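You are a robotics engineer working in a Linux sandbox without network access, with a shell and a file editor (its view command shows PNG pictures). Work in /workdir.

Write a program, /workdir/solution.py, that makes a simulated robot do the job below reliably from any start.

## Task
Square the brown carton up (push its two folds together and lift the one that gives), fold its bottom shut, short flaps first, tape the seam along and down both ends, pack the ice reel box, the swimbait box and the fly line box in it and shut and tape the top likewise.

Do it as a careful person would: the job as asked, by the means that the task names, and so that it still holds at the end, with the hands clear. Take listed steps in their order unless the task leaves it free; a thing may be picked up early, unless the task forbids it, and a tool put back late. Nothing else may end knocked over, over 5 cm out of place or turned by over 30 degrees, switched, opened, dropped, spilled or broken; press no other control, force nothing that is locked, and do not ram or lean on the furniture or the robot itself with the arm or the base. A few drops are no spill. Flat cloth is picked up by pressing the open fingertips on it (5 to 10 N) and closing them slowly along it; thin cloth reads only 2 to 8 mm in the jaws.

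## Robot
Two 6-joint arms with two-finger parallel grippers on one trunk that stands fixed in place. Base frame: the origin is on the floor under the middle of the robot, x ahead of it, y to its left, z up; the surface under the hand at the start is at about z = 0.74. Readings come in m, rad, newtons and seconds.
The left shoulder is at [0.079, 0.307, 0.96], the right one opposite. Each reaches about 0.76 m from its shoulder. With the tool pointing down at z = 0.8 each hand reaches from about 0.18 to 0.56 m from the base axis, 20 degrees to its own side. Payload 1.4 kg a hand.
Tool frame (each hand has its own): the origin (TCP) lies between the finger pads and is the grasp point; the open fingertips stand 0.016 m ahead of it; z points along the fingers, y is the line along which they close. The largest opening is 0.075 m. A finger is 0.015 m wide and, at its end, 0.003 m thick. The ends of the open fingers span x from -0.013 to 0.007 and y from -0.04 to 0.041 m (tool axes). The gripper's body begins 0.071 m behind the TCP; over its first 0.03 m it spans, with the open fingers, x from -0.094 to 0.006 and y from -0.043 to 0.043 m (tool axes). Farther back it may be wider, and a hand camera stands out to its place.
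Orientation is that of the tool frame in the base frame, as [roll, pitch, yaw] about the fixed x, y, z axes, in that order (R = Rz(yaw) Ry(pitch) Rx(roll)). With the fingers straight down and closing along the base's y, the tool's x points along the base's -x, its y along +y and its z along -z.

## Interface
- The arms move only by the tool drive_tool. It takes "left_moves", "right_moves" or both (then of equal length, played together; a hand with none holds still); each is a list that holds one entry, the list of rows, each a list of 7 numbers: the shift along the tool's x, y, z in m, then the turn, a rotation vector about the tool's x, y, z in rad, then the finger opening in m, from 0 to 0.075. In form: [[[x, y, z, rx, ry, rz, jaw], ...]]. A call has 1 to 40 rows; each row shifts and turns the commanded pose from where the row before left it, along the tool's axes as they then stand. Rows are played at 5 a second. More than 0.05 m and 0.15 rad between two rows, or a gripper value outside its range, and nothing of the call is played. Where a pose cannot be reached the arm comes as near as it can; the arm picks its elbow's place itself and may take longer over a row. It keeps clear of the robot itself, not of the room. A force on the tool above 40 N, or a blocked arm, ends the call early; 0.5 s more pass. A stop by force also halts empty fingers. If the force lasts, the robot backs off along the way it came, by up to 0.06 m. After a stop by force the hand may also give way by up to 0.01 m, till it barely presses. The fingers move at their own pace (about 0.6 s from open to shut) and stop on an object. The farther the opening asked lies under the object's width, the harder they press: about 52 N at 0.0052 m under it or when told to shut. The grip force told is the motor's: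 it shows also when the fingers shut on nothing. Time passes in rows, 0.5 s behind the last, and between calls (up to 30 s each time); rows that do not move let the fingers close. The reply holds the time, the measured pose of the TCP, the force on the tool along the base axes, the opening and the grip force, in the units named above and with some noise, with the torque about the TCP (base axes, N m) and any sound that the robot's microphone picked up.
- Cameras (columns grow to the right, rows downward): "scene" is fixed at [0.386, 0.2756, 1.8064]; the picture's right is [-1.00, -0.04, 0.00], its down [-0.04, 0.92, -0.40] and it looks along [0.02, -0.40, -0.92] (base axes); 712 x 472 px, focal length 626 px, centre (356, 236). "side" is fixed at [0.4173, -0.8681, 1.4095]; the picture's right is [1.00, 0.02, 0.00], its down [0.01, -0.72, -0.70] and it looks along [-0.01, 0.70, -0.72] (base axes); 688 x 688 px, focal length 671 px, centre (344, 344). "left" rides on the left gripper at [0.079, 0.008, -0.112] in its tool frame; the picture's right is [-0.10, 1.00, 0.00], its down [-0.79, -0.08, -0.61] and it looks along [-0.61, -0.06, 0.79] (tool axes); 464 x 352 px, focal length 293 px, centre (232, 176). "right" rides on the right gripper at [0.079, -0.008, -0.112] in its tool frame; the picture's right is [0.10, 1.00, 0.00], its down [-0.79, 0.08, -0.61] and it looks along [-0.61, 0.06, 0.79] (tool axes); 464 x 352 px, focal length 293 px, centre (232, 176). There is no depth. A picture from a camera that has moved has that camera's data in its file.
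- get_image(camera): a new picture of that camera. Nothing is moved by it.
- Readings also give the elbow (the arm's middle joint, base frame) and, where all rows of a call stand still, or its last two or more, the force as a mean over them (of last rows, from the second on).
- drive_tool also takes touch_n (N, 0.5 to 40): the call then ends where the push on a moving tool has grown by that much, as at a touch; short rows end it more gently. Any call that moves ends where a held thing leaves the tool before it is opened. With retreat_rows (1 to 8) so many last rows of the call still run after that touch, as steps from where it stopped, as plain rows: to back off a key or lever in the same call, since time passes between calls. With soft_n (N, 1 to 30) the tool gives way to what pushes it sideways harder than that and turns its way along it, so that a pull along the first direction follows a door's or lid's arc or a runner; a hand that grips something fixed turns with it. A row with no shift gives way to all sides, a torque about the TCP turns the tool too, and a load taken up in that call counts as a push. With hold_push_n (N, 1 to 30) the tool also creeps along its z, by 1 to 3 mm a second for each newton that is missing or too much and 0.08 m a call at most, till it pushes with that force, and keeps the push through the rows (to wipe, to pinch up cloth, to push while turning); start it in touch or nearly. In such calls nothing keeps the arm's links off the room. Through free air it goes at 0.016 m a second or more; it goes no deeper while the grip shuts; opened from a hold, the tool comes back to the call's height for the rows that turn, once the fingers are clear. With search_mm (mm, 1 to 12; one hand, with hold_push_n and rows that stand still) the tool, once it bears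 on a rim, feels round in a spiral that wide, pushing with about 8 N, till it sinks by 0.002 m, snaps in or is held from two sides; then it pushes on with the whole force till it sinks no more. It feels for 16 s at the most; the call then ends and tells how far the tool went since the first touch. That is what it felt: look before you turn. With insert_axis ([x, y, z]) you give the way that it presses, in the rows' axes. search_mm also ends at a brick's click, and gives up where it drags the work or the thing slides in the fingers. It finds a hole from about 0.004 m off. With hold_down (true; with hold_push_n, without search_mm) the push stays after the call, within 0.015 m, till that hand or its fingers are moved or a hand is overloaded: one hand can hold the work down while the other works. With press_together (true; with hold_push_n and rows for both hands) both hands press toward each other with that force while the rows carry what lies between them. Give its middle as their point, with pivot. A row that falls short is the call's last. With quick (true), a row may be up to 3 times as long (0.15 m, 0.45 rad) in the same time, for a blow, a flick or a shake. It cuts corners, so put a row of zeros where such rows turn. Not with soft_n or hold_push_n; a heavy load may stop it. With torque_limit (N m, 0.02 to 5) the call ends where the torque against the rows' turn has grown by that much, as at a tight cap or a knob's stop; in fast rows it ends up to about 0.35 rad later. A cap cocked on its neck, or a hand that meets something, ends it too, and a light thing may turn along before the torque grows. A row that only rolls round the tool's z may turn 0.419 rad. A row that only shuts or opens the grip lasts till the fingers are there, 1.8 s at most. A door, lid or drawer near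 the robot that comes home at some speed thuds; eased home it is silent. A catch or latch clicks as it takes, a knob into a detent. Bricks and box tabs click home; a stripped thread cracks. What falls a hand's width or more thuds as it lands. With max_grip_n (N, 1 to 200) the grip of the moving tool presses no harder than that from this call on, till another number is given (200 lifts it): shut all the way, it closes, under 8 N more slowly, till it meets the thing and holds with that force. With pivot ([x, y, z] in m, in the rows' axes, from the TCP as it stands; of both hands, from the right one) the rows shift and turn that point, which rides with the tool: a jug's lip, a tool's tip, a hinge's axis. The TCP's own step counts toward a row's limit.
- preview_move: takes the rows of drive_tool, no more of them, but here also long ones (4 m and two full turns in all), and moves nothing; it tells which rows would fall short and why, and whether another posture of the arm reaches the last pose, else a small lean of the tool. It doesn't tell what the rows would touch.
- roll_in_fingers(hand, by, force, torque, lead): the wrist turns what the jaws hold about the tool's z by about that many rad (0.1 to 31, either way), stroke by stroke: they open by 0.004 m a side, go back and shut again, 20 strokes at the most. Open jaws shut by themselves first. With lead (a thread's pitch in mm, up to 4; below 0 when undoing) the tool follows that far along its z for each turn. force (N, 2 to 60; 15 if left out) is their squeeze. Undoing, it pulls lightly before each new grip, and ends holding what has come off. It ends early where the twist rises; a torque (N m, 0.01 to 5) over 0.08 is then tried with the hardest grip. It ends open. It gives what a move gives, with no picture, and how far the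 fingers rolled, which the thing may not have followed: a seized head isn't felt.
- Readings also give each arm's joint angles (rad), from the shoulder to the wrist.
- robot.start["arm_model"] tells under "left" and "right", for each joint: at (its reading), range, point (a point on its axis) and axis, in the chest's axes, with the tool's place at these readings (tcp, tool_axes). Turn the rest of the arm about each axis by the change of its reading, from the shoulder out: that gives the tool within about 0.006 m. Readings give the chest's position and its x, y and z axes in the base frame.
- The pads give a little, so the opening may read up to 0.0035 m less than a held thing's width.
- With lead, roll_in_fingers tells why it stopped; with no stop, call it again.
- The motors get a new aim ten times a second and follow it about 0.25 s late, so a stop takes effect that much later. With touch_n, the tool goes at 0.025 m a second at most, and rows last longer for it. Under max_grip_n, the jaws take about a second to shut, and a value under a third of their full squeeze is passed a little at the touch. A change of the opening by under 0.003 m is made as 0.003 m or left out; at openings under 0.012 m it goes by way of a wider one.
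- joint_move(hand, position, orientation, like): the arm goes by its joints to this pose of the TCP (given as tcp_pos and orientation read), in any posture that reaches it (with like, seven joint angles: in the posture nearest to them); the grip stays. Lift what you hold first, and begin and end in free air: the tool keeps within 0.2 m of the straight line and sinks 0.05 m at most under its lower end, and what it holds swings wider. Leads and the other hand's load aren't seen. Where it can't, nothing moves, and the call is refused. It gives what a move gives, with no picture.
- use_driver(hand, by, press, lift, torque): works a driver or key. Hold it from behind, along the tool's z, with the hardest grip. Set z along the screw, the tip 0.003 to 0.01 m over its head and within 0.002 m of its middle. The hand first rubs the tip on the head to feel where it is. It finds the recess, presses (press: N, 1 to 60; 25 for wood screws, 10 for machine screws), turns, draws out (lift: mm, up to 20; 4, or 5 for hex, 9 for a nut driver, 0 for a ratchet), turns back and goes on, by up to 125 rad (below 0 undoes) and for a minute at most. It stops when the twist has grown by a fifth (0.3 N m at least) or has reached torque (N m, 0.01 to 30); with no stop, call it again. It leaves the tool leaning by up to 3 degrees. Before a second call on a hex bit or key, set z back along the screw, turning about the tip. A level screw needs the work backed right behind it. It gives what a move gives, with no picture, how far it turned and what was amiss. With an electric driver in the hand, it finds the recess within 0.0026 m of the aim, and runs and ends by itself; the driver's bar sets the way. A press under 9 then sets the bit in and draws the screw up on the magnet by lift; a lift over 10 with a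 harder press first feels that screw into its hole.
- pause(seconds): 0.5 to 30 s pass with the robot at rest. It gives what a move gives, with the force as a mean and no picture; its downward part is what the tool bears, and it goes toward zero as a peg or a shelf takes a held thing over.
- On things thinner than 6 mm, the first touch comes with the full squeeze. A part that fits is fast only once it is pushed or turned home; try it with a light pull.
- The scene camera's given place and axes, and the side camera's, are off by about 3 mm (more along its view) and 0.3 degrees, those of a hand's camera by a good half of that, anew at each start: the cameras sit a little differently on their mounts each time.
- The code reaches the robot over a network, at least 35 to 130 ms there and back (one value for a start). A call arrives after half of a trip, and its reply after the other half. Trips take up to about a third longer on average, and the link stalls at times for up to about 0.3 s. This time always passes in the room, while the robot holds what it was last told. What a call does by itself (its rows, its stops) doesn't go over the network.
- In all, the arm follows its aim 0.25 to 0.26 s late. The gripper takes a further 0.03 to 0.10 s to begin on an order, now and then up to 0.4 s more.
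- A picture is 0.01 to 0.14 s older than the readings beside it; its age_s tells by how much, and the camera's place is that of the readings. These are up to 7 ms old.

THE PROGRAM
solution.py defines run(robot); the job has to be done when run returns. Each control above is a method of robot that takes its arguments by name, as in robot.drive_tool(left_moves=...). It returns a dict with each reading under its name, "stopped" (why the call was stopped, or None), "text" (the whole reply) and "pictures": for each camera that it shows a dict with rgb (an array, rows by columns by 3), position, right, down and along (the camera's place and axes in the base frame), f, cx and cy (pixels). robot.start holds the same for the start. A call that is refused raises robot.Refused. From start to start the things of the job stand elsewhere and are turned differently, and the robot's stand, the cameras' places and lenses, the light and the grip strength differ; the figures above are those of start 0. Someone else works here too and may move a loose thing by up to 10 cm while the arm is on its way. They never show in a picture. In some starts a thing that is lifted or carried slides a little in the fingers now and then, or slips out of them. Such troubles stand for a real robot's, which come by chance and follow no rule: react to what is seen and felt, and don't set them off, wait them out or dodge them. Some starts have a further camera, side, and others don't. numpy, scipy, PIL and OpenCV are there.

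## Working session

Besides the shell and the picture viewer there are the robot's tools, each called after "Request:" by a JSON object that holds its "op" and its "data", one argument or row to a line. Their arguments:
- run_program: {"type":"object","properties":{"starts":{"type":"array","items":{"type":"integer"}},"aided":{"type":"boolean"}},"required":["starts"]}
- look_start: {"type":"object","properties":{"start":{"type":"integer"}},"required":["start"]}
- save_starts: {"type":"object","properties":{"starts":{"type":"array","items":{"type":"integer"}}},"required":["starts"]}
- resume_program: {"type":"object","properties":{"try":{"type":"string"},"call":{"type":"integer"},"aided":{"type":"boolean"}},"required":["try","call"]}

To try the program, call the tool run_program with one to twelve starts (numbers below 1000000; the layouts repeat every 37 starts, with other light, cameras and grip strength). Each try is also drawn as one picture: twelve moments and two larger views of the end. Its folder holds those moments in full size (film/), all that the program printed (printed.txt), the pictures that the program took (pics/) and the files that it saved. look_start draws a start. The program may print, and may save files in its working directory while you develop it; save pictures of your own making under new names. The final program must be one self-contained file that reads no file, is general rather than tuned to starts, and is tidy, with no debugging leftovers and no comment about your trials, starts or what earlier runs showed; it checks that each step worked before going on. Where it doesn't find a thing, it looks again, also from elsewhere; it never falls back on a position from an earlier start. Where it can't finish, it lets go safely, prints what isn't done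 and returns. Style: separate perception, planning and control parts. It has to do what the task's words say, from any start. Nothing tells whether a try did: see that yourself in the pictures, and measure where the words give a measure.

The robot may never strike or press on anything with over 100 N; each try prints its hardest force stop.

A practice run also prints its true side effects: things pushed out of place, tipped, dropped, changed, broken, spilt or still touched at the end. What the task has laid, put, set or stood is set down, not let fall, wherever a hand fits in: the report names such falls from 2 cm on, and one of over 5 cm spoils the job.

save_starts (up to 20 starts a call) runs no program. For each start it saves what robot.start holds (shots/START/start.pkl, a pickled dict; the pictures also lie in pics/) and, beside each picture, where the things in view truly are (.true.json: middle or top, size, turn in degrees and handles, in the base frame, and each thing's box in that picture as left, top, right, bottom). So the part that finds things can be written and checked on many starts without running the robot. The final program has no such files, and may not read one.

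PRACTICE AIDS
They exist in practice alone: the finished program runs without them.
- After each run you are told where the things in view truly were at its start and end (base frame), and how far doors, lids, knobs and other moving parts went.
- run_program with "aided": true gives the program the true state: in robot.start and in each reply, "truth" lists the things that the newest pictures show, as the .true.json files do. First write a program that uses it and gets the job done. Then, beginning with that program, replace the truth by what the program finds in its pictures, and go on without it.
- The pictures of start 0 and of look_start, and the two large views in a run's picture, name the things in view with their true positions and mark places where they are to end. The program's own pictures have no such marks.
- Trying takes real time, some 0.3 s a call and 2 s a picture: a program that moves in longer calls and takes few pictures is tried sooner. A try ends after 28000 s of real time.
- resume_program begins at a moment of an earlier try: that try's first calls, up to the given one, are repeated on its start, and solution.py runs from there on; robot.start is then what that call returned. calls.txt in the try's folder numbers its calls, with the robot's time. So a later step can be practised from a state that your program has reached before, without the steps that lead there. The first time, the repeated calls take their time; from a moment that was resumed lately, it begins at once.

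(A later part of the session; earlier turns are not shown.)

```bash
cd /workdir && cat src/48_plan_tape.py src/45_plan_carry.py
```

```text
# ----------------------------------------------------------------------------------------------
# Planning: taping. The roller goes up the end wall at +x, along the seam and down the other end wall.
# It presses only on the faces and rounds the corners freely; the left hand holds the carton meanwhile
# ----------------------------------------------------------------------------------------------

ON_END, ON_TOP = INSIDE[0] / 2 + BOARD + ROLLER_RADIUS, LID + ROLLER_RADIUS
END_PUSH, TOP_PUSH, HOLD_PUSHES, HOLD_OPENING = 6.5, 10, (20, 16), 0.03
TAPE_BEGIN, TAPE_END, OVER_FLAPS, OVER_TOP = 0.0, 0.007, 0.07, 0.035


def roller_legs(first, last):
    """The roller's x and z, the gun's slope in degrees and the push along x and z; first and last are slopes.

    The tape parts if the roller takes hold again far from where it left off, so the corners are rounded closely.
    """
    return {
        "start": [(ON_END + 0.03, TAPE_BEGIN, first, 0, 0), (ON_END, TAPE_BEGIN, first, 0, 0),
                  (ON_END, TAPE_BEGIN, first, -END_PUSH, 0), (ON_END, 0.042, first, -END_PUSH, 0)],
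        "corner": [(ON_END, 0.042, first, 0, 0), (0.134, 0.058, first, 0, 0), (0.129, 0.072, -86, 0, 0),
                   (0.105, 0.072, -82, 0, 0), (0.103, ON_TOP, -82, 0, 0), (0.103, ON_TOP, -82, 0, -TOP_PUSH),
                   (0.04, ON_TOP, -78, -1, -TOP_PUSH)],
        "seam": [(-0.03, ON_TOP, -65, -1, -TOP_PUSH), (-0.102, ON_TOP, -50, -1, -TOP_PUSH),
                 (-0.102, ON_TOP, -50, -1, 0), (-0.112, 0.07, -48, 0, 0), (-0.136, 0.068, last, 0, 0),
                 (-0.138, 0.041, last, 0, 0)],
        "end": [(-ON_END, 0.041, last, 0, 0), (-ON_END, 0.041, last, END_PUSH, 0),
                (-ON_END, TAPE_END, last, END_PUSH, -1)],
        "cut": [(-ON_END, TAPE_END, -48, END_PUSH, 0), (-ON_END - 0.005, TAPE_END - 0.002, -60, END_PUSH, 0),
                (-ON_END - 0.005, TAPE_END - 0.002, -60, 0, 0), (-ON_END - 0.035, TAPE_END + 0.01, -60, 0, 0)],
    }


def roller_stroke(carton, grip, leg):
    x, z, slope, *push = np.array(leg, float).T
    ahead, up = swung(X, Z, slope * DEG), swung(Z, -X, slope * DEG)
    guns = placed(ROLLER, np.stack([ahead, up, cross(ahead, up)], axis=-1), np.column_stack([x, 0 * x, z]))
    forces = np.column_stack([push[0], 0 * x, push[1]]) @ carton.frame[:3, :3].T
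    return Stroke("right", carton.frame @ guns @ grip, forces, apply(inverse(grip), ROLLER))


class Hold:
    """Candidate poses, in the carton's frame, in which the left fingertips lie on a spot of its shut top."""

    def __init__(self, scene, axes, spots, opening, hover, costs=0):
        self.points = np.where(axes[:, 2:, 0] > 0, TIP_HEEL, TIP_TOE)
        self.grips = placed(self.points, axes, spots + LID * Z)
        tools = scene.carton.frame @ self.grips
        score = worth("left", [tools, shifted(tools, hover * Z)], opening, scene.blocks(CARTON, GUN))
        balls = arm_balls("left", tools, opening)
        body = clearance(balls[:, PALM.start:], [scene.carton.folded(range(4), SHUT).hull()])
        self.score = np.minimum(score, PER_METRE * (body - 0.004)) - costs
        self.good = np.argsort(-self.score)[:np.clip(np.sum(self.score > 0), 1, 250)]
        self.balls = balls[self.good]

    def beside(self, other_arm):
        """The worth, pose and touching point of the best candidate, given all that the other arm sweeps."""
        score = np.minimum(self.score[self.good], apart(self.balls, other_arm))
        score += 0.05 * self.score[self.good]
        return score.max(), self.grips[self.good[score.argmax()]], self.points[self.good[score.argmax()]]


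def seam_hold(scene):
    """The open fingers stand astride the seam, so that each closes one long flap."""
    tilt, camera, along = grid(np.arange(0, 71, 5) * DEG, vec(-1, 1), vec(-0.075, -0.06, -0.045))
    axes = tool_axes(swung(-Z, X, tilt), camera[:, None] * swung(X, Z, tilt))
    return Hold(scene, axes, along[:, None] * X, 0.05, OVER_FLAPS)


def top_hold(scene):
    """Both fingertips press on the top, so that the carton does not slide away from the roller."""
    tilt, azimuth, camera, x, y = grid(np.arange(10, 71, 10) * DEG, np.arange(0, 360, 15) * DEG, vec(-1, 1),
                                       vec(-0.03, 0, 0.03, 0.06), vec(0, 0.03, 0.05))
    axes = tool_axes(swung(-Z, swung(X, Y, azimuth), tilt), camera[:, None] * swung(swung(X, Y, azimuth), Z, tilt))
    return Hold(scene, axes, np.column_stack([x, y, 0 * x]), HOLD_OPENING, OVER_TOP, 0.4 * y + 0.3 * np.abs(x))


class Taping:
    """The grip on the gun, its slopes at both ends and the left hand's two holds, for the carton as it stands."""

    def __init__(self, scene, grips=None):
        self.scene, self.load = scene, scene.things[GUN].load
        self.blocks = scene.blocks(CARTON, GUN) + [TABLE_BLOCK]
        grips = gun_grip(np.ones(3), np.full(3, -0.045), vec(0, 10, 20) * DEG) if grips is None else grips
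        holds, plans = (seam_hold(scene), top_hold(scene)), []
        for grip in grips:
            start = max((self.rated(grip, first, 0, ["start", "corner"], holds[0]) for first in (-86, -92, -100)),
                        key=lambda plan: plan[0])
            end = max((self.rated(grip, 0, last, ["end", "cut"], holds[1]) for last in (-40, -35, -30)),
                      key=lambda plan: plan[0] + 0.003 * plan[2])
            rest = self.rated(grip, 0, end[2], ["seam"])[0]
            plans.append((min(start[0], end[0], rest) + 0.05 * (start[0] + end[0]), grip, start, end))
        self.worth, self.grip, start, end = plans[best(vec(*[plan[0] for plan in plans]), "tape the seam")]
        self.legs, self.holds = roller_legs(start[1], end[2]), (start[3], end[3])

    def rated(self, grip, first, last, names, hold=None):
        legs = roller_legs(first, last)
        tools = roller_stroke(self.scene.carton, grip, sum((legs[name] for name in names), [])).tools
        score = worth("right", tools[:, None], 0.022, self.blocks, self.load(grip))[0]
        if hold is None or score < LEAST:
            return score, first, last, None
        swept = arm_balls("right", tools[[0, len(tools) // 2, -1]], 0.022, self.load(grip)[::2])
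        held, *touch = hold.beside(swept[:, PALM.start:].reshape(-1, 4))
        return min(score, held), first, last, touch

    def stroke(self, name):
        return roller_stroke(self.scene.carton, self.grip, self.legs[name])

    def pressed(self, index, heights, pushes):
        """A stroke of the left hand through some heights over one of its holds."""
        grip, point = self.holds[index]
        tools = shifted(self.scene.carton.frame @ grip, vec(*heights)[:, None] * Z)
        return Stroke("left", tools, -vec(*pushes)[:, None] * Z, point)

    def backed(self, name):
        """A leg down the far end, with the hold that takes up most of the roller's sideways push."""
        roller = self.stroke(name)
        hold = self.pressed(1, [0] * len(roller.tools), [HOLD_PUSHES[1]] * len(roller.tools))
        hold.forces = hold.forces - 0.6 * roller.forces * (1, 1, 0)
        return roller, hold

    def left_over_top(self, index, tool):
        """How far the left fingertips of a tool at this pose are over the shut carton's top."""
        return apply(inverse(self.scene.carton.frame) @ tool, self.holds[index][1])[2] - LID


# ----------------------------------------------------------------------------------------------
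# Planning: moving and turning the squared carton
# ----------------------------------------------------------------------------------------------

def carry_way(thing, goal, lift):
    """Poses from where a thing is to a goal, a little over the table all the way. It rolls about a level axis."""
    shares, tipping = np.linspace(0, 1, 9), cross(goal[2, :3], thing.frame[2, :3])
    roll = unit(tipping + 1e-9) * np.arccos(np.clip(goal[2, :3] @ thing.frame[2, :3], -1, 1))
    way = between(thing.frame, goal @ pose(axes=rot(-roll)), shares) @ pose(axes=rot(shares[:, None] * roll))
    return shifted(thing.resting(way), lift * Z)


def way_room(scene, carton, ways):
    """How far the carton stays from other things and from the robot's body, on one way or on each of several."""
    points = apply(ways, at(carton, pose()).hull().rim(0, 0.04))
    return clearance(with_radii(points, np.zeros(points.shape[-2])), scene.blocks(CARTON) + TRUNK).min(axis=0)


def sliding_ways(hand, carton, grips, goal):
    """For each grip, the carton's way along the table."""
    return np.repeat(carry_way(carton, goal, 0.002)[:, None], len(grips), axis=1)


def swinging_ways(hand, carton, grips, goal, lift=0.04):
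    """For each grip, a way through the air on which the arm's joints turn evenly."""
    ends = [arm_posture(hand, shifted(frame, lift * Z) @ grips)[0] for frame in (carton.frame, goal)]
    ways = arm_forward(hand, np.linspace(*ends, 17))[0] @ inverse(grips)
    return shifted(carton.resting(ways), lift * Z)


def plan_pinch(scene, goals, ways_to=sliding_ways):
    """The worth, the hand, its grip on an upper flap, where it comes from, and the carton's way to one of the goals.

    The first goals are preferred.
    """
    carton, plans = scene.carton, []
    all_grips, all_hovers, fits = pinches(carton)
    hull, leeway = at(carton, pose()).hull(), max(0.01 - way_room(scene, carton, carton.frame[None]), 0)
    for hand in HANDS:
        first = pinch_worths(scene, hand, carton.frame @ all_grips, carton.frame @ all_hovers, fits)
        good = np.argsort(-first)[:min(np.sum(first > LEAST), 400)]
        for rank, goal in enumerate(goals if len(good) else ()):
            ends = pinch_worths(scene, hand, goal @ all_grips[good], goal @ all_hovers[good], first[good])
            order = np.argsort(-ends)[:40]
            grips, hovers = all_grips[good[order]], all_hovers[good[order]]
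            ways = ways_to(hand, carton, grips, goal)
            links = arm_balls(hand, ways @ grips, 0)[..., LINKS, :]
            from_links = (hull.distance(apply(inverse(ways), links[..., :3])) - links[..., 3]).min(axis=(0, 2))
            room = np.minimum(way_room(scene, carton, ways[::2]) + leeway, from_links - 0.004)
            score = worth(hand, ways[::2] @ grips, 0.01, scene.blocks(CARTON) + [TABLE_BLOCK],
                          score=np.minimum(ends[order], PER_METRE * room))
            k = score.argmax()
            plans.append((score[k] - 0.002 * rank, hand, grips[k], hovers[k], np.concatenate([ways[:, k], goal[None]])))
    return plans[best(vec(0, *[plan[0] for plan in plans]), "move the carton") - 1]


class Pads:
    """Candidate poses that set a pad of the open hand on a wall, so near its edge that the other finger is beyond it.

    The carton hangs between two pads as from a stiff hinge. They take it by the corner that stays uppermost
    in a roll, and turn with it only till it would tip by itself.
    """

    SHARES = np.clip(np.arange(-1, 10) / 8, 0, 1)

    def __init__(self, scene, hand, side, up):
        carton = scene.carton
        round_about, tilt, finger = grid(np.arange(0, 360, 10) * DEG, np.arange(25, 51, 5) * DEG, vec(-1, 1))
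        inward = swung(cross(Z, side), Z, round_about)
        along, closing = swung(inward, -side, tilt), finger[:, None] * swung(-side, -inward, tilt)
        spot = side * OUTSIDE / 2 + np.clip(np.round(carton.frame[2, :3] + up), 0.021 - OUTSIDE / 2, (0, 0.0575, 0.068))
        slips = np.interp(self.SHARES, (0, 0.1, 0.65, 1), (0, 0.1, 0.1, 0.45)) * SHUT
        self.hand, self.side, self.blocks = hand, side, scene.blocks(CARTON) + [TABLE_BLOCK]
        self.points = PAD_EDGE * np.where(finger[:, None] > 0, 1, (1, -1, 1))
        grips = placed(self.points, tool_axes(along, cross(closing, along)), spot)
        grips = [turned(grips, slip * cross(carton.frame[2, :3], up), spot) for slip in slips]
        self.grips = carton.seats[int(side[0] < 0)] @ np.array(grips)
        self.besides = shifted(self.grips[[0, -1]], 0.012 * side)
        self.hovers = self.besides @ pose(-0.03 * Z)
        fits = clearance(moved_balls(self.besides, both_fingers(OPEN)), carton.solids).min(axis=0) > 0.007
        self.score = worth(hand, [carton.frame @ self.hovers[0]], OPEN, self.blocks + [carton.hull()], score=AMPLE * fits)

    def tools(self, way):
        """The candidates' poses as they come to the wall, carry the carton along a way and leave."""
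        coming, leaving = ([way[end] @ poses[end] for poses in (self.hovers, self.besides, self.grips)] for end in (0, -1))
        return np.array([*coming, *way[:, None] @ self.grips, *leaving[::-1]])

    def worths(self, way):
        tools = [*(way[:, None] @ shifted(self.grips, -0.012 * self.side))[1::2], way[-1] @ self.hovers[1]]
        return worth(self.hand, tools, OPEN, self.blocks, score=self.score)

    def stroke(self, way, index):
        forces = np.pad(-SQUEEZE * way[:, :3, :3] @ self.side, ((3, 3), (0, 0)))
        return Stroke(self.hand, self.tools(way)[:, index], forces, self.points[index])


def plan_squeeze(scene, goals):
    """The worth, the strokes and the goal of a move of the carton between both hands, which hold its end walls."""
    carton = scene.carton
    pair = {hand: Pads(scene, hand, X * SIDE[hand] * np.sign(carton.frame[1, 0]), goals[0][2, :3]) for hand in HANDS}

    def carry(rank):
        way = np.concatenate([carton.frame[None], carry_way(carton, goals[rank], 0.008), goals[rank][None]])
        room = PER_METRE * way_room(scene, carton, way[2:])
        picks, score = best_pair({hand: pads.tools(way)[4:13:4] for hand, pads in pair.items()},
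                                 {hand: np.minimum(pads.worths(way), room) for hand, pads in pair.items()},
                                 dict.fromkeys(HANDS, OPEN), "take the carton between them", count=20)
        return score - 0.002 * rank, [pair[hand].stroke(way, picks[hand]) for hand in HANDS], goals[rank]

    return best_plan(carry, range(len(goals)), lambda plan: plan[0])
```

```bash
cd /workdir && grep -n "=====\|PRINT\|   !" runs/081_start9/log.txt | grep -v "heard" | cut -c1-200; echo; grep -n "=====\|PRINT\|   !" runs/081_start31/log.txt | grep -v "heard" | cut -c1-200
```

```text
2:[1 1s] ===== 0 finding the things real=1
32:[33 77s] ===== 1 making room real=98
78:[78 130s] ===== 2 laying the carton straight real=167
102:[113 173s] ===== 3 squaring the carton up real=221
144:[159 266s] ===== 4 standing the carton bottom up real=337
168:[179 299s] ===== 5 folding the bottom's short flaps real=382
202:[220 352s]    ! ['stopped in row 2 (right hand): the held thing left the tool; the commanded pose is now the measured one']
235:PRINT trying again: the arms find no way to fold a flap
291:[305 500s]    ! ['stopped in row 1 (right hand): the held thing left the tool; the commanded pose is now the measured one']
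305:[318 525s] ===== 6 folding the bottom's long flaps real=660
338:[356 592s] ===== 7 taping the bottom real=744
408:[435 730s] ===== 8 turning the carton over real=986
476:[511 837s] ===== 9 packing the ice reel box real=1130
510:[549 891s] ===== 10 packing the fly line box real=1196
531:[570 919s] ===== 11 packing the swimbait box real=1232
550:[591 947s] ===== 12 folding the top's short flaps real=1269
587:[631 1018s]    ! ['stopped in row 2 (right hand): the held thing left the tool; the commanded pose is now the measured one']
620:[668 1088s]    ! ['stopped in row 1 (right hand): the held thing left the tool; the commanded pose is now the measured one']
634:[681 1113s] ===== 13 folding the top's long flaps real=1466
672:[718 1180s] ===== 14 taping the top real=1547
882:[972 1630s] ===== 15 putting the tape gun back real=2276
892:[983 1646s]    ! ['stopped in row 2 (right hand): the force on the tool passed its limit at 40 N (the readings are from after the stop); the commanded pose is now the measured one']
893:PRINT trying again: stopped in row 2 (right hand): the force on the tool passed its limit at 40 N (the readings are from after the stop); the commanded pose is now the measured one
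916:PRINT end call 1003 t=1675 real=2316 w87? b 90? 90? 90? 90? t 90? 90? 90 90? @0.373,-0.251,0.792 y139 t90

2:[1 1s] ===== 0 finding the things real=1
32:[33 85s] ===== 1 making room real=110
80:[80 149s] ===== 2 laying the carton straight real=192
91:[93 164s] ===== 3 squaring the carton up real=212
123:[122 213s]    ! ['stopped in row 24 (right hand): the force on the tool passed its limit at 40 N (the readings are from after the stop); the commanded pose is now the measured one']
124:PRINT trying again: stopped in row 24 (right hand): the force on the tool passed its limit at 40 N (the readings are from after the stop); the commanded pose is now the measured one
148:[135 227s] ===== 4 standing the carton bottom up real=299
171:[154 257s] ===== 5 folding the bottom's short flaps real=343
192:[179 295s]    ! ['stopped in row 1 (right hand): the held thing left the tool; the commanded pose is now the measured one']
238:[229 388s] ===== 6 folding the bottom's long flaps real=494
271:[267 453s] ===== 7 taping the bottom real=577
329:[331 580s] ===== 8 turning the carton over real=800
376:[380 654s] ===== 9 packing the ice reel box real=893
425:[435 733s] ===== 10 packing the fly line box real=1012
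444:[456 760s] ===== 11 packing the swimbait box real=1051
451:[464 773s]    ! ['stopped in row 8 (left hand): the held thing left the tool; the commanded pose is now the measured one']
452:PRINT trying again: the swimbait box has slipped out of the fingers
491:[507 827s] ===== 12 folding the top's short flaps real=1137
530:[549 896s]    ! ['stopped in row 2 (right hand): the held thing left the tool; the commanded pose is now the measured one']
547:[567 925s]    ! ['stopped in row 2 (right hand): the held thing left the tool; the commanded pose is now the measured one']
580:[604 996s]    ! ['stopped in row 3 (right hand): the held thing left the tool; the commanded pose is now the measured one']
594:[617 1018s] ===== 13 folding the top's long flaps real=1395
631:[656 1090s] ===== 14 taping the top real=1472
632:PRINT trying again: the arms find no way to tape the seam
707:[739 1242s]    ! ['stopped in row 5 (right hand): the held thing left the tool; the commanded pose is now the measured one']
708:PRINT trying again: the tape gun has slipped out of the fingers
725:[754 1262s] ===== 15 putting the tape gun back real=1741
742:PRINT end call 772 t=1288 real=1768 w87 b 90? 90? 90? 90? t 90 90 90 90 @0.322,-0.236,0.792 y125 t90
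```

```bash
cd /workdir && sed -n 672,916p runs/081_start9/log.txt | grep -v "   fit\|>travel" | cut -c1-250
```

```text
[718 1180s] ===== 14 taping the top real=1547
[723 1184s] LOC tape gun (0.482,-0.517,0.769,36) ['sc', 'si', 'ri'] err[-0.7 -0.6 -0. ] +0.2d tilt0 
[724 1186s] take_gun:2812 | r[ 0.458 -0.56   0.759] e[ 2. -3. -2.] 0.3d F[-0.  0. -0.] g56 f0:table+0 w87 b 90 90? 90? 90 t 89 89 47 50 @0.382,-0.254,0.792 y143 t90
[725 1188s] fingers right 21.8mm 57.9N
[726 1189s] take_gun:2820 | r[ 0.459 -0.56   0.788] e[ -4.  -6. -12.] 2.8d F[ 1. -1. -5.] g22 held[ 0. -2. -0.] w87 b 90 90? 90? 90 t 89 89 47 50 @0.382,-0.254,0.792 y143 t90
[732 1200s] LOAD tape gun [-0.044 -0.018 -0.009] [ 0.353  0.    -0.936] err[ 1.3 -0.6  2.3] handle[ 3.8 -0.2  3.8] 
[733 1202s] tape:2872 | r[ 0.57  -0.293  0.98 ] e[ -5.  -3. -13.] 3.9d F[ 1. -0. -3.] g22 held[-2. -1.  0.] roller[157.  -0.  -0.] true[158.  -0.   1.] w87 b 90? 90? 90? 90 t 89 89 47 50 @0.382,-0.254,0.792 y143 t90
[738 1206s] LOC brown carton (0.425,-0.194,0.792,-37) ['sc', 'si', 'le'] err[-1.  -2.8  0.3] +7.4d lean1.8 up[92. 86. 49. 47.]  w87 b 90? 90? 90? 90 t 89 89 47 50 @0.382,-0.254,0.792 y143 t90
[739 1208s] begin_strip:2893 | l[ 0.368 -0.151  0.903] e[0. 0. 6.] 0.3d F[-1.  1. -0.] g75 w87 b 90? 90? 90? 90 t 89 89 47 50 @0.382,-0.254,0.792 y143 t90
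[740 1210s] begin_strip:2893 | l[ 0.366 -0.148  0.884] e[ 6. -7. 21.] 4.2d F[-0.  0.  4.] g60 f1:btf-1 f1:ftf+2 w87 b 90? 90? 90? 90 t 89 89 59 59 @0.382,-0.254,0.792 y143 t90
[741 1212s] begin_strip:2893 | l[ 0.363 -0.145  0.861] e[ 12. -16.  35.] 7.8d F[-0.  0.  7.] g40 f1:btf-2 f1:ftf-1 w87 b 90? 90? 90? 90 t 90 90 84 83 @0.382,-0.254,0.792 y143 t90
[742 1214s] begin_strip:2893 | l[ 0.36  -0.147  0.845] e[ 29. -46.  73.] 18.9d F[-1.  1. 19.] g30 f4:btf-5 f4:ftf-5 f1:rtf-5 w87 b 90? 90? 90? 90 t 90 90 90 90 @0.382,-0.254,0.792 y143 t90
[746 1219s]    ! ['heard: rip, snap, rip, rip']
[746 1219s] roll_on:2882 | r[ 0.545 -0.269  1.013] e[ 30. -22.  -8.] 13.3d F[ 5. -3. -6.] g22 H19:lw-7 H15:ftf-3 H15:ltf-4 held[-2. -5.  0.] roller[120.  -0.  33.] true[127.   2.  35.] w87 b 90? 90? 90? 90 t 90 90 90 90 @0.382,-0.254,0.792 y143 t90
[749 1219s]    find brown carton 222 326 0.68 3
[750 1229s]    ! ['heard: rip, rip, rip']
[750 1229s] roll_on:2882 | r[ 0.463 -0.205  1.04 ] e[24. -2. 18.] 8.8d F[ 2. -1.  7.] g22 H18:btf-4 H19:ftf-4 H19:ltf-0 held[-5. -3.  1.] roller[50.  4. 59.] true[53.  6. 64.] w87 b 90? 90? 90? 90 t 90 90 90 90 @0.382,-0.254,0.792 y143 t90
[751 1232s] begin_strip:2903 | l[ 0.367 -0.149  0.931] e[1. 0. 3.] 0.5d F[ 0.  1. -1.] g30 w87 b 90? 90? 90? 90 t 90 90 90 90 @0.382,-0.254,0.792 y143 t90
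[756 1245s]    ! ['heard: rip, rip, rip, rip']
[757 1248s] roll_on:2882 | r[ 0.218 -0.022  0.96 ] e[  3.   2. -15.] 2.3d F[ 0. -0. -3.] g22 H20:rw-2 H20:btf-2 H20:rtf-3 held[-3. -1.  2.] roller[-137.    3.   33.] true[-139.    8.   34.] w87 b 90? 90? 90? 90 t 90 90 90 90 @0.382,-0.254,0.792 y143 
[763 1257s] end_strip:2912 | l[ 0.496 -0.175  0.846] e[ 21. -30.  55.] 14.5d F[ 0. -0. 17.] g30 f4:btf-4 f1:ltf-5 w87 b 90? 90? 90? 90 t 90 90 90 90 @0.382,-0.254,0.792 y143 t90
[764 1260s]    ! ['heard: rip, rip, snap, rip']
[764 1260s] roll_on:2882 | r[ 0.228 -0.032  0.922] e[ -4.  19. -13.] 8.7d F[-4.  3. -2.] g22 H21:rw-12 H16:rtf+0 held[-6.  2.  1.] | l[ 0.487 -0.176  0.844] e[ 26. -36.  60.] 17.1d F[-2. -0. 18.] g30 f4:btf-7 f1:ltf-4 roller[-119.   -3.   -3.] true[-
[765 1266s]    ! ['heard: snap']
[765 1266s] end_strip:2914 | r[ 0.254 -0.048  0.982] e[  0.  -2. -19.] 3.2d F[ 0. -0. -5.] g22 held[-3.  0.  1.] | l[ 0.494 -0.177  0.846] e[ 19. -32.  55.] 15.0d F[-1.  0. 16.] g30 f4:btf-4 f1:ltf-6 roller[-160.    5.   12.] true[-164.    7.   13.] 
[766 1268s] end_strip:2915 | l[ 0.499 -0.176  0.89 ] e[-2.  1. -4.] 0.7d F[-1. -1. -1.] g30 w87 b 90? 90? 90? 90 t 90 90 90 90 @0.382,-0.254,0.792 y143 t90
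[770 1284s] lay_gun:2825 | r[ 0.457 -0.559  0.759] e[-7. -5. -9.] 3.5d F[-1. -0. -2.] g22 f0:table+1 H20:table-2 held[ 1. -1. -1.] w87? b 90? 90? 90? 90 t 90 90 90 90 @0.382,-0.254,0.792 y143 t90
[771 1285s] lay_gun:2827 | r[ 0.457 -0.56   0.758] e[-1. -3. -1.] 0.8d F[-0.  1.  4.] g22 f4:gun0-3 f0:table-0 w87? b 90? 90? 90? 90 t 90 90 90 90 @0.382,-0.254,0.792 y143 t90
[772 1287s] fingers right 54.8mm 0.2N
[773 1288s] lay_gun:2830 | r[ 0.457 -0.558  0.814] e[-1. -1. -6.] 0.4d F[ 1. -0. -1.] g55 w87 b 90? 90? 90? 90 t 90 90 90 90 @0.382,-0.254,0.792 y143 t90
[776 1288s] LOC tape gun (0.482,-0.519,0.769,36) ['sc', 'si', 'ri'] err[-1.1 -0.8 -0. ] +0.2d tilt0 
[782 1295s] LOC brown carton (0.424,-0.193,0.792,-37) ['ri', 'le', 'sc', 'si'] err[-2.  -1.8  0.3] +7.7d lean2.0 up[90. 90. 90. 90.]  w87 b 90? 90? 90? 90 t 90 90 90 90 @0.382,-0.254,0.792 y143 t90
[789 1305s] LOC brown carton (0.425,-0.193,0.792,-37) ['sc', 'si', 'ri', 'le'] err[-0.3 -2.7  0.3] +7.4d lean2.3 up[90. 90. 90.  0.]  w87 b 90? 90? 90? 90 t 90 90 90 90 @0.382,-0.254,0.792 y143 t90
[790 1312s] fold:2790 | r[ 0.436 -0.232  0.858] e[-1. -0.  2.] 0.5d F[-0.  1.  4.] g0 f1:ftf-3 f1:ltf+1 | l[ 0.464 -0.111  0.828] e[-0. -1. -2.] 0.4d F[0. 0. 0.] g0 w87 b 90? 90? 90? 90 t 90 90 90 90 @0.378,-0.265,0.792 y146 t90
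[791 1316s] pause (4,) w87 b 90? 90? 90? 90 t 90 90 90 90 @0.378,-0.265,0.792 y146 t90
[792 1319s] fold:2793 | r[ 0.429 -0.258  0.934] e[-2.  1. -4.] 0.7d F[ 0.  1. -0.] g0 | l[ 0.487 -0.086  0.83 ] e[ 1. -1.  1.] 0.7d F[-2.  1.  1.] g0 w87 b 90? 90? 90? 90 t 90 90 90 90 @0.378,-0.265,0.792 y146 t90
[801 1331s]    find brown carton 340 547 0.62 4
[801 1331s]    find brown carton 346 542 0.64 4
[801 1331s] LOC brown carton (0.417,-0.202,0.792,-34) ['ri', 'le', 'sc', 'si'] err[-0.7 -2.4  0.3] +10.4d lean2.3 up[90. 90. 90. 49.]  w87 b 90? 90? 90? 90 t 90 90 90 90 @0.378,-0.265,0.792 y146 t90
[801 1331s] FLAPS (0.417,-0.202,0.792,-34) err[-0.5 -2.3  0.3] +10.4d lean2.4 up[90. 90. 90. 90.]  w87 b 90? 90? 90? 90 t 90 90 90 90 @0.378,-0.265,0.792 y146 t90
[808 1342s] LOC brown carton (0.418,-0.200,0.792,-34) ['sc', 'si', 'le', 'ri'] err[-0.2 -0.9  0.3] +10.6d lean2.1 up[90. 90. 90. 90.]  w87 b 90? 90? 90? 90 t 90 90 90 90 @0.378,-0.265,0.792 y146 t90
[809 1347s] slide:2656 | l[ 0.34  -0.135  0.887] e[ 1. -2. -2.] 0.4d F[ 1. -1. -1.] g0 | r[ 0.473 -0.274  0.887] e[-0. -1. -1.] 0.5d F[ 0.  0. -0.] g0 w87 b 90? 90? 90? 90 t 90 90 90 90 @0.377,-0.256,0.792 y142 t90
[813 1347s] LOC brown carton (0.422,-0.196,0.792,-38) ['sc', 'si', 'le', 'ri'] err[-0.  -2.4  0.3] +6.4d lean2.1 up[90. 90. 90. 89.]  w87 b 90? 90? 90? 90 t 90 90 90 90 @0.377,-0.256,0.792 y142 t90
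[817 1352s] LOC tape gun (0.482,-0.519,0.769,36) ['sc', 'si', 'ri'] err[-1.  -0.6 -0. ] +0.1d tilt0 
[818 1354s] take_gun:2812 | r[ 0.458 -0.559  0.764] e[3. 0. 3.] 0.8d F[-1.  0.  0.] g55 w87 b 90? 90? 90? 90 t 90 90 90 90 @0.377,-0.256,0.792 y142 t90
[819 1356s] fingers right 21.8mm 58.2N
[820 1357s] take_gun:2820 | r[ 0.459 -0.559  0.793] e[-4. -3. -7.] 2.7d F[-0. -0. -6.] g22 held[-3. -1.  4.] w87 b 90? 90? 90? 90 t 90 90 90 90 @0.377,-0.256,0.792 y142 t90
[828 1370s] LOAD tape gun [-0.046 -0.017 -0.008] [ 0.368  0.    -0.93 ] err[ 1.5 -1.1  7.9] handle[ 4.3 -2.5  4.4] 
[829 1372s] tape:2872 | r[ 0.565 -0.297  0.986] e[-6. -1. -9.] 3.8d F[ 0. -1. -3.] g22 held[-4. -1.  6.] roller[155.  -0.   4.] true[155.   7.   6.] w87 b 90? 90? 90? 90 t 90 90 90 90 @0.377,-0.256,0.792 y142 t90
[833 1375s] LOC brown carton (0.420,-0.196,0.792,-38) ['sc', 'si', 'le'] err[-1.8 -2.3  0.3] +6.6d lean1.8 up[90. 90. 90. 89.]  w87 b 90? 90? 90? 90 t 90 90 90 90 @0.377,-0.256,0.792 y142 t90
[834 1377s] begin_strip:2893 | l[ 0.366 -0.155  0.901] e[ 2. -2.  4.] 0.9d F[-0.  0.  0.] g75 w87 b 90? 90? 90? 90 t 90 90 90 90 @0.377,-0.256,0.792 y142 t90
[835 1378s] begin_strip:2893 | l[ 0.358 -0.143  0.869] e[ 3. -2.  6.] 1.0d F[0. 0. 1.] g60 w87 b 90? 90? 90? 90 t 90 90 90 90 @0.377,-0.256,0.792 y142 t90
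[836 1380s] begin_strip:2893 | l[ 0.358 -0.146  0.855] e[ 11. -17.  29.] 7.1d F[1. 0. 8.] g40 f1:btf-0 f1:ftf-1 f1:rtf+3 w87 b 90? 90? 90? 90 t 90 90 90 90 @0.377,-0.256,0.792 y142 t90
[837 1382s] begin_strip:2893 | l[ 0.359 -0.151  0.844] e[ 32. -48.  73.] 19.8d F[-0.  0. 19.] g30 f4:btf-5 f4:ftf-5 f1:rtf-5 w87 b 90? 90? 90? 90 t 90 90 90 90 @0.377,-0.256,0.792 y142 t90
[841 1388s]    ! ['heard: rip, rip']
[841 1388s] roll_on:2882 | r[ 0.538 -0.272  1.019] e[ 28. -20.  -4.] 13.7d F[ 4. -4. -5.] g22 H19:lw-9 H14:btf+3 H15:ftf-3 H19:ltf-5 held[-5. -6.  5.] roller[117.   0.  38.] true[125.   9.  40.] w87 b 90? 90? 90? 90 t 90 90 90 90 @0.377,-0.256,0.792 
[844 1388s]    find brown carton 212 327 0.65 3
[845 1398s]    ! ['heard: rip, rip, rip']
[845 1398s] roll_on:2882 | r[ 0.451 -0.208  1.042] e[16. -0. 18.] 7.3d F[ 2. -1.  6.] g22 H18:btf-5 H19:ftf-4 H18:ltf-1 held[-7. -3.  7.] roller[38. -2. 59.] true[40.  9. 64.] w87 b 90? 90? 90? 90 t 90 90 90 90 @0.377,-0.256,0.792 y142 t90
[846 1401s] begin_strip:2903 | l[ 0.366 -0.154  0.929] e[ 1. -3.  2.] 0.6d F[ 0.  0. -1.] g30 w87 b 90? 90? 90? 90 t 90 90 90 90 @0.377,-0.256,0.792 y142 t90
[852 1415s]    ! ['heard: rip, rip, rip, rip']
[853 1417s] roll_on:2882 | r[ 0.219 -0.03   0.978] e[ -3.   0. -10.] 2.5d F[-0.  1. -4.] g22 H20:rw+3 H20:btf+1 H20:rtf+2 held[-7. -1.  7.] roller[-139.   -1.   39.] true[-142.   10.   43.] w87 b 90? 90? 90? 90 t 90 90 90 90 @0.377,-0.256,0.792 y142 
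[859 1426s] end_strip:2912 | l[ 0.492 -0.185  0.846] e[ 20. -36.  56.] 14.2d F[-0.  0. 17.] g30 f4:btf-3 f1:ltf-6 w87 b 90? 90? 90? 90 t 90 90 90 90 @0.377,-0.256,0.792 y142 t90
[860 1429s]    ! ['heard: rip, rip']
[860 1429s] roll_on:2882 | r[ 0.23  -0.041  0.939] e[-11.  18. -10.] 8.3d F[-4.  2. -3.] g22 H16:rw-12 H16:btf-1 H17:ftf+3 H16:rtf-6 held[-9.  2.  7.] | l[ 0.485 -0.184  0.844] e[ 26. -41.  60.] 16.8d F[-1.  0. 18.] g30 f4:btf-6 f1:ltf-4 roller[-119.
[861 1434s]    ! ['heard: snap']
[861 1434s] end_strip:2914 | r[ 0.245 -0.049  0.985] e[ -7.  -3. -17.] 3.3d F[ 0. -0. -5.] g22 held[-1. -1. 10.] | l[ 0.489 -0.186  0.847] e[ 17. -38.  56.] 15.1d F[-1. -0. 16.] g30 f4:btf-3 f1:ltf-5 roller[-163.    0.   13.] true[-163.    9.   12.] 
[862 1436s] end_strip:2915 | l[ 0.496 -0.186  0.893] e[-1. -5. -0.] 0.8d F[-1.  1. -1.] g30 w87 b 90? 90? 90? 90 t 90 90 90 90 @0.377,-0.254,0.792 y142 t90
[866 1452s] lay_gun:2825 | r[ 0.463 -0.56   0.772] e[ 1. -3.  2.] 1.3d F[-1. -0. -2.] g22 held[ 3. -2. 10.] w87? b 90? 90? 90? 90 t 90 90 90 90 @0.377,-0.254,0.792 y142 t90
[867 1454s] lay_gun:2827 | r[ 0.462 -0.56   0.767] e[ 7. -0.  6.] 2.7d F[-0. -1.  1.] g22 f2:gun0-4 w87? b 90? 90? 90? 90 t 90 90 90 90 @0.377,-0.254,0.792 y142 t90
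[868 1455s] fingers right 54.8mm 0.0N
[869 1456s] lay_gun:2830 | r[ 0.456 -0.56   0.82 ] e[ 2. -1. -0.] 0.5d F[ 0. -2. -0.] g55 w87? b 90? 90? 90? 90 t 90 90 90 90 @0.377,-0.254,0.792 y142 t90
[872 1456s] LOC tape gun (0.492,-0.516,0.769,37) ['sc', 'si', 'ri'] err[-1. -1.  0.] -0.1d tilt0 
[879 1464s] LOC brown carton (0.420,-0.195,0.792,-38) ['ri', 'le', 'sc', 'si'] err[-2.8 -2.3  0.3] +5.9d lean1.9 up[90. 90. 88. 90.]  w87 b 90? 90? 90? 90 t 90 90 90 90 @0.377,-0.254,0.792 y142 t90
[885 1473s] LOC brown carton (0.422,-0.195,0.792,-38) ['sc', 'si', 'ri', 'le'] err[-0.7 -2.5  0.3] +5.8d lean2.1 up[90. 90. 90. 17.]  w87 b 90? 90? 90? 90 t 90 90 90 90 @0.377,-0.254,0.792 y142 t90
[886 1479s] fold:2790 | r[ 0.4   -0.199  0.856] e[ 5. -5.  8.] 3.4d F[-0.  1.  7.] g0 f0:btf+3 f1:ftf-3 | l[ 0.46  -0.113  0.829] e[-3. -1. -1.] 1.0d F[-2.  0.  1.] g0 w87 b 90? 90? 90? 90 t 90 90 90 90 @0.372,-0.266,0.792 y145 t90
[887 1483s] pause (4,) w87 b 90? 90? 90? 90 t 90 90 90 90 @0.372,-0.266,0.792 y145 t90
[888 1486s] fold:2793 | r[ 0.385 -0.223  0.923] e[-1.  1. -3.] 0.3d F[-1.  1. -1.] g0 | l[ 0.484 -0.089  0.831] e[-2. -1.  1.] 0.7d F[-1.  0.  1.] g0 w87 b 90? 90? 90? 90 t 90 90 90 90 @0.372,-0.266,0.792 y145 t90
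[897 1495s] LOC brown carton (0.411,-0.204,0.792,-35) ['ri', 'le', 'sc', 'si'] err[-2.3 -2.2  0.3] +9.2d lean2.1 up[90. 90. 90. 27.]  w87 b 90? 90? 90? 90 t 90 90 90 90 @0.372,-0.266,0.792 y145 t90
[897 1495s] FLAPS (0.411,-0.204,0.792,-35) err[-2.6 -2.4  0.3] +9.3d lean2.1 up[90. 90. 86. 86.]  w87 b 90? 90? 90? 90 t 90 90 90 90 @0.372,-0.266,0.792 y145 t90
[904 1508s] LOC brown carton (0.413,-0.205,0.792,-35) ['sc', 'si', 'le', 'ri'] err[-1.3 -3.2  0.3] +9.2d lean2.0 up[90. 90. 86. 86.]  w87 b 90? 90? 90? 90 t 90 90 90 90 @0.372,-0.266,0.792 y145 t90
[905 1513s] slide:2656 | l[ 0.338 -0.135  0.892] e[-2. -0. -2.] 0.9d F[-1.  1. -1.] g0 | r[ 0.479 -0.278  0.891] e[-1. -1. -3.] 0.6d F[ 0. -0. -1.] g0 w87 b 90? 90? 90? 90 t 90 90 90 90 @0.373,-0.252,0.792 y139 t90
[909 1513s] LOC brown carton (0.421,-0.194,0.792,-41) ['sc', 'si', 'le', 'ri'] err[ 0.1 -2.   0.3] +3.3d lean2.0 up[90. 90. 86. 86.]  w87 b 90? 90? 90? 90 t 90 90 90 90 @0.373,-0.252,0.792 y139 t90
[913 1518s] LOC tape gun (0.492,-0.516,0.769,37) ['sc', 'si', 'ri'] err[-1.  -0.9  0. ] -0.1d tilt0 
[914 1520s] take_gun:2812 | r[ 0.467 -0.557  0.765] e[ 1. -0.  4.] 0.7d F[ 0. -1.  0.] g55 w87 b 90? 90? 90? 90 t 90 90 90 90 @0.373,-0.252,0.792 y139 t90
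[915 1522s] fingers right 21.8mm 57.7N
[916 1524s] take_gun:2820 | r[ 0.467 -0.557  0.792] e[-7. -3. -8.] 2.6d F[ 1.  0. -5.] g22 held[-1. -2.  4.] w87 b 90? 90? 90? 90 t 90 90 90 90 @0.373,-0.252,0.792 y139 t90
[923 1536s] LOAD tape gun [-0.045 -0.017 -0.007] [ 0.372  0.    -0.928] err[1.1 0.1 5.4] handle[ 3.7 -1.3  4.1] 
[924 1538s] tape:2872 | r[ 0.556 -0.302  0.984] e[ -9.   1. -10.] 3.8d F[ 0. -1. -3.] g22 held[-4. -1.  4.] roller[152.   0.   3.] true[152.   5.   6.] w87 b 90? 90? 90? 90 t 90 90 90 90 @0.373,-0.252,0.792 y139 t90
[928 1540s] LOC brown carton (0.420,-0.195,0.792,-41) ['sc', 'si', 'le'] err[-1.4 -2.7  0.3] +3.5d lean1.8 up[90. 90. 86. 86.]  w87 b 90? 90? 90? 90 t 90 90 90 90 @0.373,-0.252,0.792 y139 t90
[929 1542s] begin_strip:2893 | l[ 0.366 -0.149  0.903] e[ 1. -1.  5.] 1.0d F[-0.  1. -0.] g74 w87 b 90? 90? 90? 90 t 90 90 90 90 @0.373,-0.252,0.792 y139 t90
[930 1544s] begin_strip:2893 | l[ 0.358 -0.139  0.869] e[ 1. -3.  6.] 1.2d F[1. 0. 1.] g60 w87 b 90? 90? 90? 90 t 90 90 90 90 @0.373,-0.252,0.792 y139 t90
[931 1546s] begin_strip:2893 | l[ 0.358 -0.143  0.854] e[ 10. -18.  30.] 7.2d F[-0.  1.  6.] g40 f1:btf-1 f1:ftf-1 f1:rtf+3 w87 b 90? 90? 90? 90 t 90 90 90 90 @0.373,-0.252,0.792 y139 t90
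[932 1549s] begin_strip:2893 | l[ 0.358 -0.146  0.845] e[ 30. -49.  75.] 19.8d F[-0.  0. 20.] g30 f4:btf-5 f4:ftf-5 f1:rtf-5 w87 b 90? 90? 90? 90 t 90 90 90 90 @0.373,-0.252,0.792 y139 t90
[936 1554s]    ! ['heard: rip, rip']
[936 1554s] roll_on:2882 | r[ 0.531 -0.279  1.018] e[ 25. -22.  -4.] 13.7d F[ 5. -4. -6.] g22 H19:lw-7 H15:ftf-2 H19:ltf-4 held[-3. -5.  3.] roller[118.  -1.  37.] true[125.   4.  39.] w87 b 90? 90? 90? 90 t 90 90 90 90 @0.373,-0.252,0.792 y139 t90
[939 1554s]    find brown carton 208 320 0.65 3
[940 1564s]    ! ['heard: rip, rip, rip']
[940 1564s] roll_on:2882 | r[ 0.448 -0.21   1.041] e[16. -0. 19.] 7.8d F[ 2. -1.  6.] g22 H18:btf-5 H19:ftf-4 H18:ltf-1 held[-6. -3.  4.] roller[38. -3. 59.] true[39.  5. 64.] w87 b 90? 90? 90? 90 t 90 90 90 90 @0.373,-0.252,0.792 y139 t90
[941 1567s] begin_strip:2903 | l[ 0.367 -0.15   0.93 ] e[ 0. -2.  3.] 0.7d F[ 0. -0. -1.] g30 w87 b 90? 90? 90? 90 t 90 90 90 90 @0.373,-0.252,0.792 y139 t90
[947 1582s]    ! ['heard: rip, rip, rip, rip']
[948 1583s] roll_on:2882 | r[ 0.226 -0.017  0.976] e[ -4.   2. -11.] 2.0d F[ 0. -0. -4.] g22 H20:rw+3 H20:btf+2 H20:rtf+2 held[-5. -1.  5.] roller[-141.    2.   38.] true[-144.    8.   40.] w87 b 90? 90? 90? 90 t 90 90 90 90 @0.373,-0.252,0.792 y139 
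[953 1591s] end_strip:2912 | l[ 0.49  -0.181  0.844] e[ 15. -26.  60.] 14.9d F[-0.  1. 16.] g30 f7:bw+2 f4:btf-6 f1:ltf-6 w87 b 90? 90? 90? 90 t 90 90 90 90 @0.373,-0.252,0.792 y139 t90
[954 1595s]    ! ['heard: rip, rip']
[954 1595s] roll_on:2882 | r[ 0.238 -0.031  0.938] e[-10.  20. -10.] 8.9d F[-4.  3. -3.] g22 H16:rw-13 H16:btf-2 H17:ftf+2 H16:rtf-6 held[-8.  2.  4.] | l[ 0.483 -0.182  0.843] e[ 21. -30.  65.] 17.1d F[-1.  1. 16.] g30 f7:bw+0 f4:btf-7 f1:ltf-5 roll
[955 1600s]    ! ['heard: snap']
[955 1600s] end_strip:2914 | r[ 0.253 -0.04   0.986] e[ -5.  -2. -15.] 2.5d F[-0. -2. -5.] g22 held[-5. -1.  5.] | l[ 0.487 -0.181  0.845] e[ 13. -27.  60.] 15.3d F[ 1.  0. 16.] g30 f7:bw+3 f4:btf-6 f1:ltf-6 roller[-162.    3.   15.] true[-164.    8.
[956 1602s] end_strip:2915 | l[ 0.495 -0.183  0.89 ] e[-2. -1. -2.] 0.5d F[ 0.  0. -1.] g30 w87 b 90? 90? 90? 90 t 90 90 90 90 @0.373,-0.251,0.792 y139 t90
[959 1618s] lay_gun:2825 | r[ 0.474 -0.557  0.769] e[ 1. -2. -2.] 1.7d F[-0. -0. -2.] g22 held[ 0. -1.  6.] w87? b 90? 90? 90? 90 t 90 90 90 90 @0.373,-0.251,0.792 y139 t90
[960 1619s] lay_gun:2827 | r[ 0.474 -0.556  0.768] e[8. 0. 6.] 2.4d F[-0.  0. -0.] g22 f2:gun0-4 w87? b 90? 90? 90? 90 t 90 90 90 90 @0.373,-0.251,0.792 y139 t90
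[961 1620s] fingers right 54.8mm 0.1N
[962 1621s] lay_gun:2830 | r[ 0.47  -0.556  0.822] e[ 4.  1. -0.] 0.7d F[-1.  0. -0.] g55 w87? b 90? 90? 90? 90 t 90 90 90 90 @0.373,-0.251,0.792 y139 t90
[965 1621s] LOC tape gun (0.499,-0.515,0.769,38) ['sc', 'si', 'ri'] err[-1.1 -1.2  0. ] -0.1d tilt0 
[971 1628s] LOC brown carton (0.420,-0.193,0.792,-41) ['ri', 'le', 'sc', 'si'] err[-1.6 -1.6  0.3] +3.2d lean2.1 up[90. 90. 88. 90.]  w87 b 90? 90? 90? 90 t 90 90 90 90 @0.373,-0.251,0.792 y139 t90
[971 1628s] TAPE [0.25 0.3  0.32 0.44 0.62 0.7  0.73 0.72 0.66 0.48  nan  nan  nan 0.78 0.79 0.79]
[972 1630s] pause (0.5,) w87 b 90? 90? 90? 90 t 90 90 90 90 @0.373,-0.251,0.792 y139 t90
[972 1630s] ===== 15 putting the tape gun back real=2276
[977 1636s] LOC tape gun (0.501,-0.515,0.769,39) ['sc', 'si', 'ri'] err[ 0.7 -0.9  0. ] +0.7d tilt0 
[978 1638s] take_gun:2812 | r[ 0.475 -0.556  0.761] e[-2.  1. -0.] 0.3d F[ 0. -0.  0.] g55 w87 b 90? 90? 90? 90 t 90 90 90 90 @0.373,-0.251,0.792 y139 t90
[979 1640s] fingers right 21.8mm 57.8N
[980 1641s] take_gun:2820 | r[ 0.477 -0.556  0.79 ] e[-4. -1. -6.] 1.7d F[-1.  0.  0.] g22 held[10.  2. 26.] w87 b 90? 90? 90? 90 t 90 90 90 90 @0.373,-0.251,0.792 y139 t90
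[982 1645s] lay_gun:2825 | r[ 0.422 -0.522  0.779] e[-11.   2.  13.] 2.2d F[-9.  2. 35.] g22 held[ 6. -1. 17.] w87 b 90? 90? 90? 90 t 90 90 90 90 @0.373,-0.251,0.792 y139 t90
[983 1646s]    ! ['stopped in row 2 (right hand): the force on the tool passed its limit at 40 N (the readings are from after the stop); the commanded pose is now the measured one']
PRINT trying again: stopped in row 2 (right hand): the force on the tool passed its limit at 40 N (the readings are from after the stop); the commanded pose is now the measured one
[984 1646s] withdraw:2301 | l[ 0.369 -0.03   0.94 ] e[ 0. -0.  0.] 0.1d F[-1.  1.  0.] g30 | r[ 0.423 -0.524  0.785] e[-0. -0.  0.] 0.1d F[-2.  0. 15.] g22 f0:gun0-3 w87 b 90? 90? 90? 90 t 90 90 90 90 @0.373,-0.251,0.792 y139 t90
[985 1648s] fingers right 46.6mm 0.1N
[986 1650s] withdraw:2309 | r[ 0.418 -0.52   0.858] e[ -2.   1. -11.] 1.0d F[ 2.  0. -1.] g47 w87 b 90? 90? 90? 90 t 90 90 90 90 @0.373,-0.251,0.792 y139 t90
[991 1657s] LOC brown carton (0.421,-0.194,0.792,-41) ['sc', 'si'] err[-0.3 -2.7  0.3] +3.3d lean2.3 up[90. 90. 90. 90.]  w87? b 90? 90? 90? 90? t 90? 90? 90 90? @0.373,-0.251,0.792 y139 t90
[1000 1666s] LOC brown carton (0.420,-0.192,0.792,-41) ['ri', 'le', 'sc', 'si'] err[-0.6 -0.9  0.3] +3.2d lean2.7 up[90. 90. 90. 90.]  w87 b 90? 90? 90? 90 t 90 90 90 90 @0.373,-0.251,0.792 y139 t90
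[1000 1666s] FLAPS (0.420,-0.192,0.792,-41) err[-0.5 -0.6  0.3] +3.2d lean2.4 up[90. 90. 88. 88.]  w87 b 90? 90? 90? 90 t 90 90 90 90 @0.373,-0.251,0.792 y139 t90
[1000 1666s]    find tape gun 38 59 0.64 2
[1000 1666s] LOC tape gun (0.458,-0.501,0.787,13) ['sc', 'si'] err[-5.5 -3.9 17.8] +1.0d tilt0 
[1003 1675s] pause (0.5,) w87? b 90? 90? 90? 90? t 90? 90? 90 90? @0.373,-0.251,0.792 y139 t90
PRINT end call 1003 t=1675 real=2316 w87? b 90? 90? 90? 90? t 90? 90? 90 90? @0.373,-0.251,0.792 y139 t90
```

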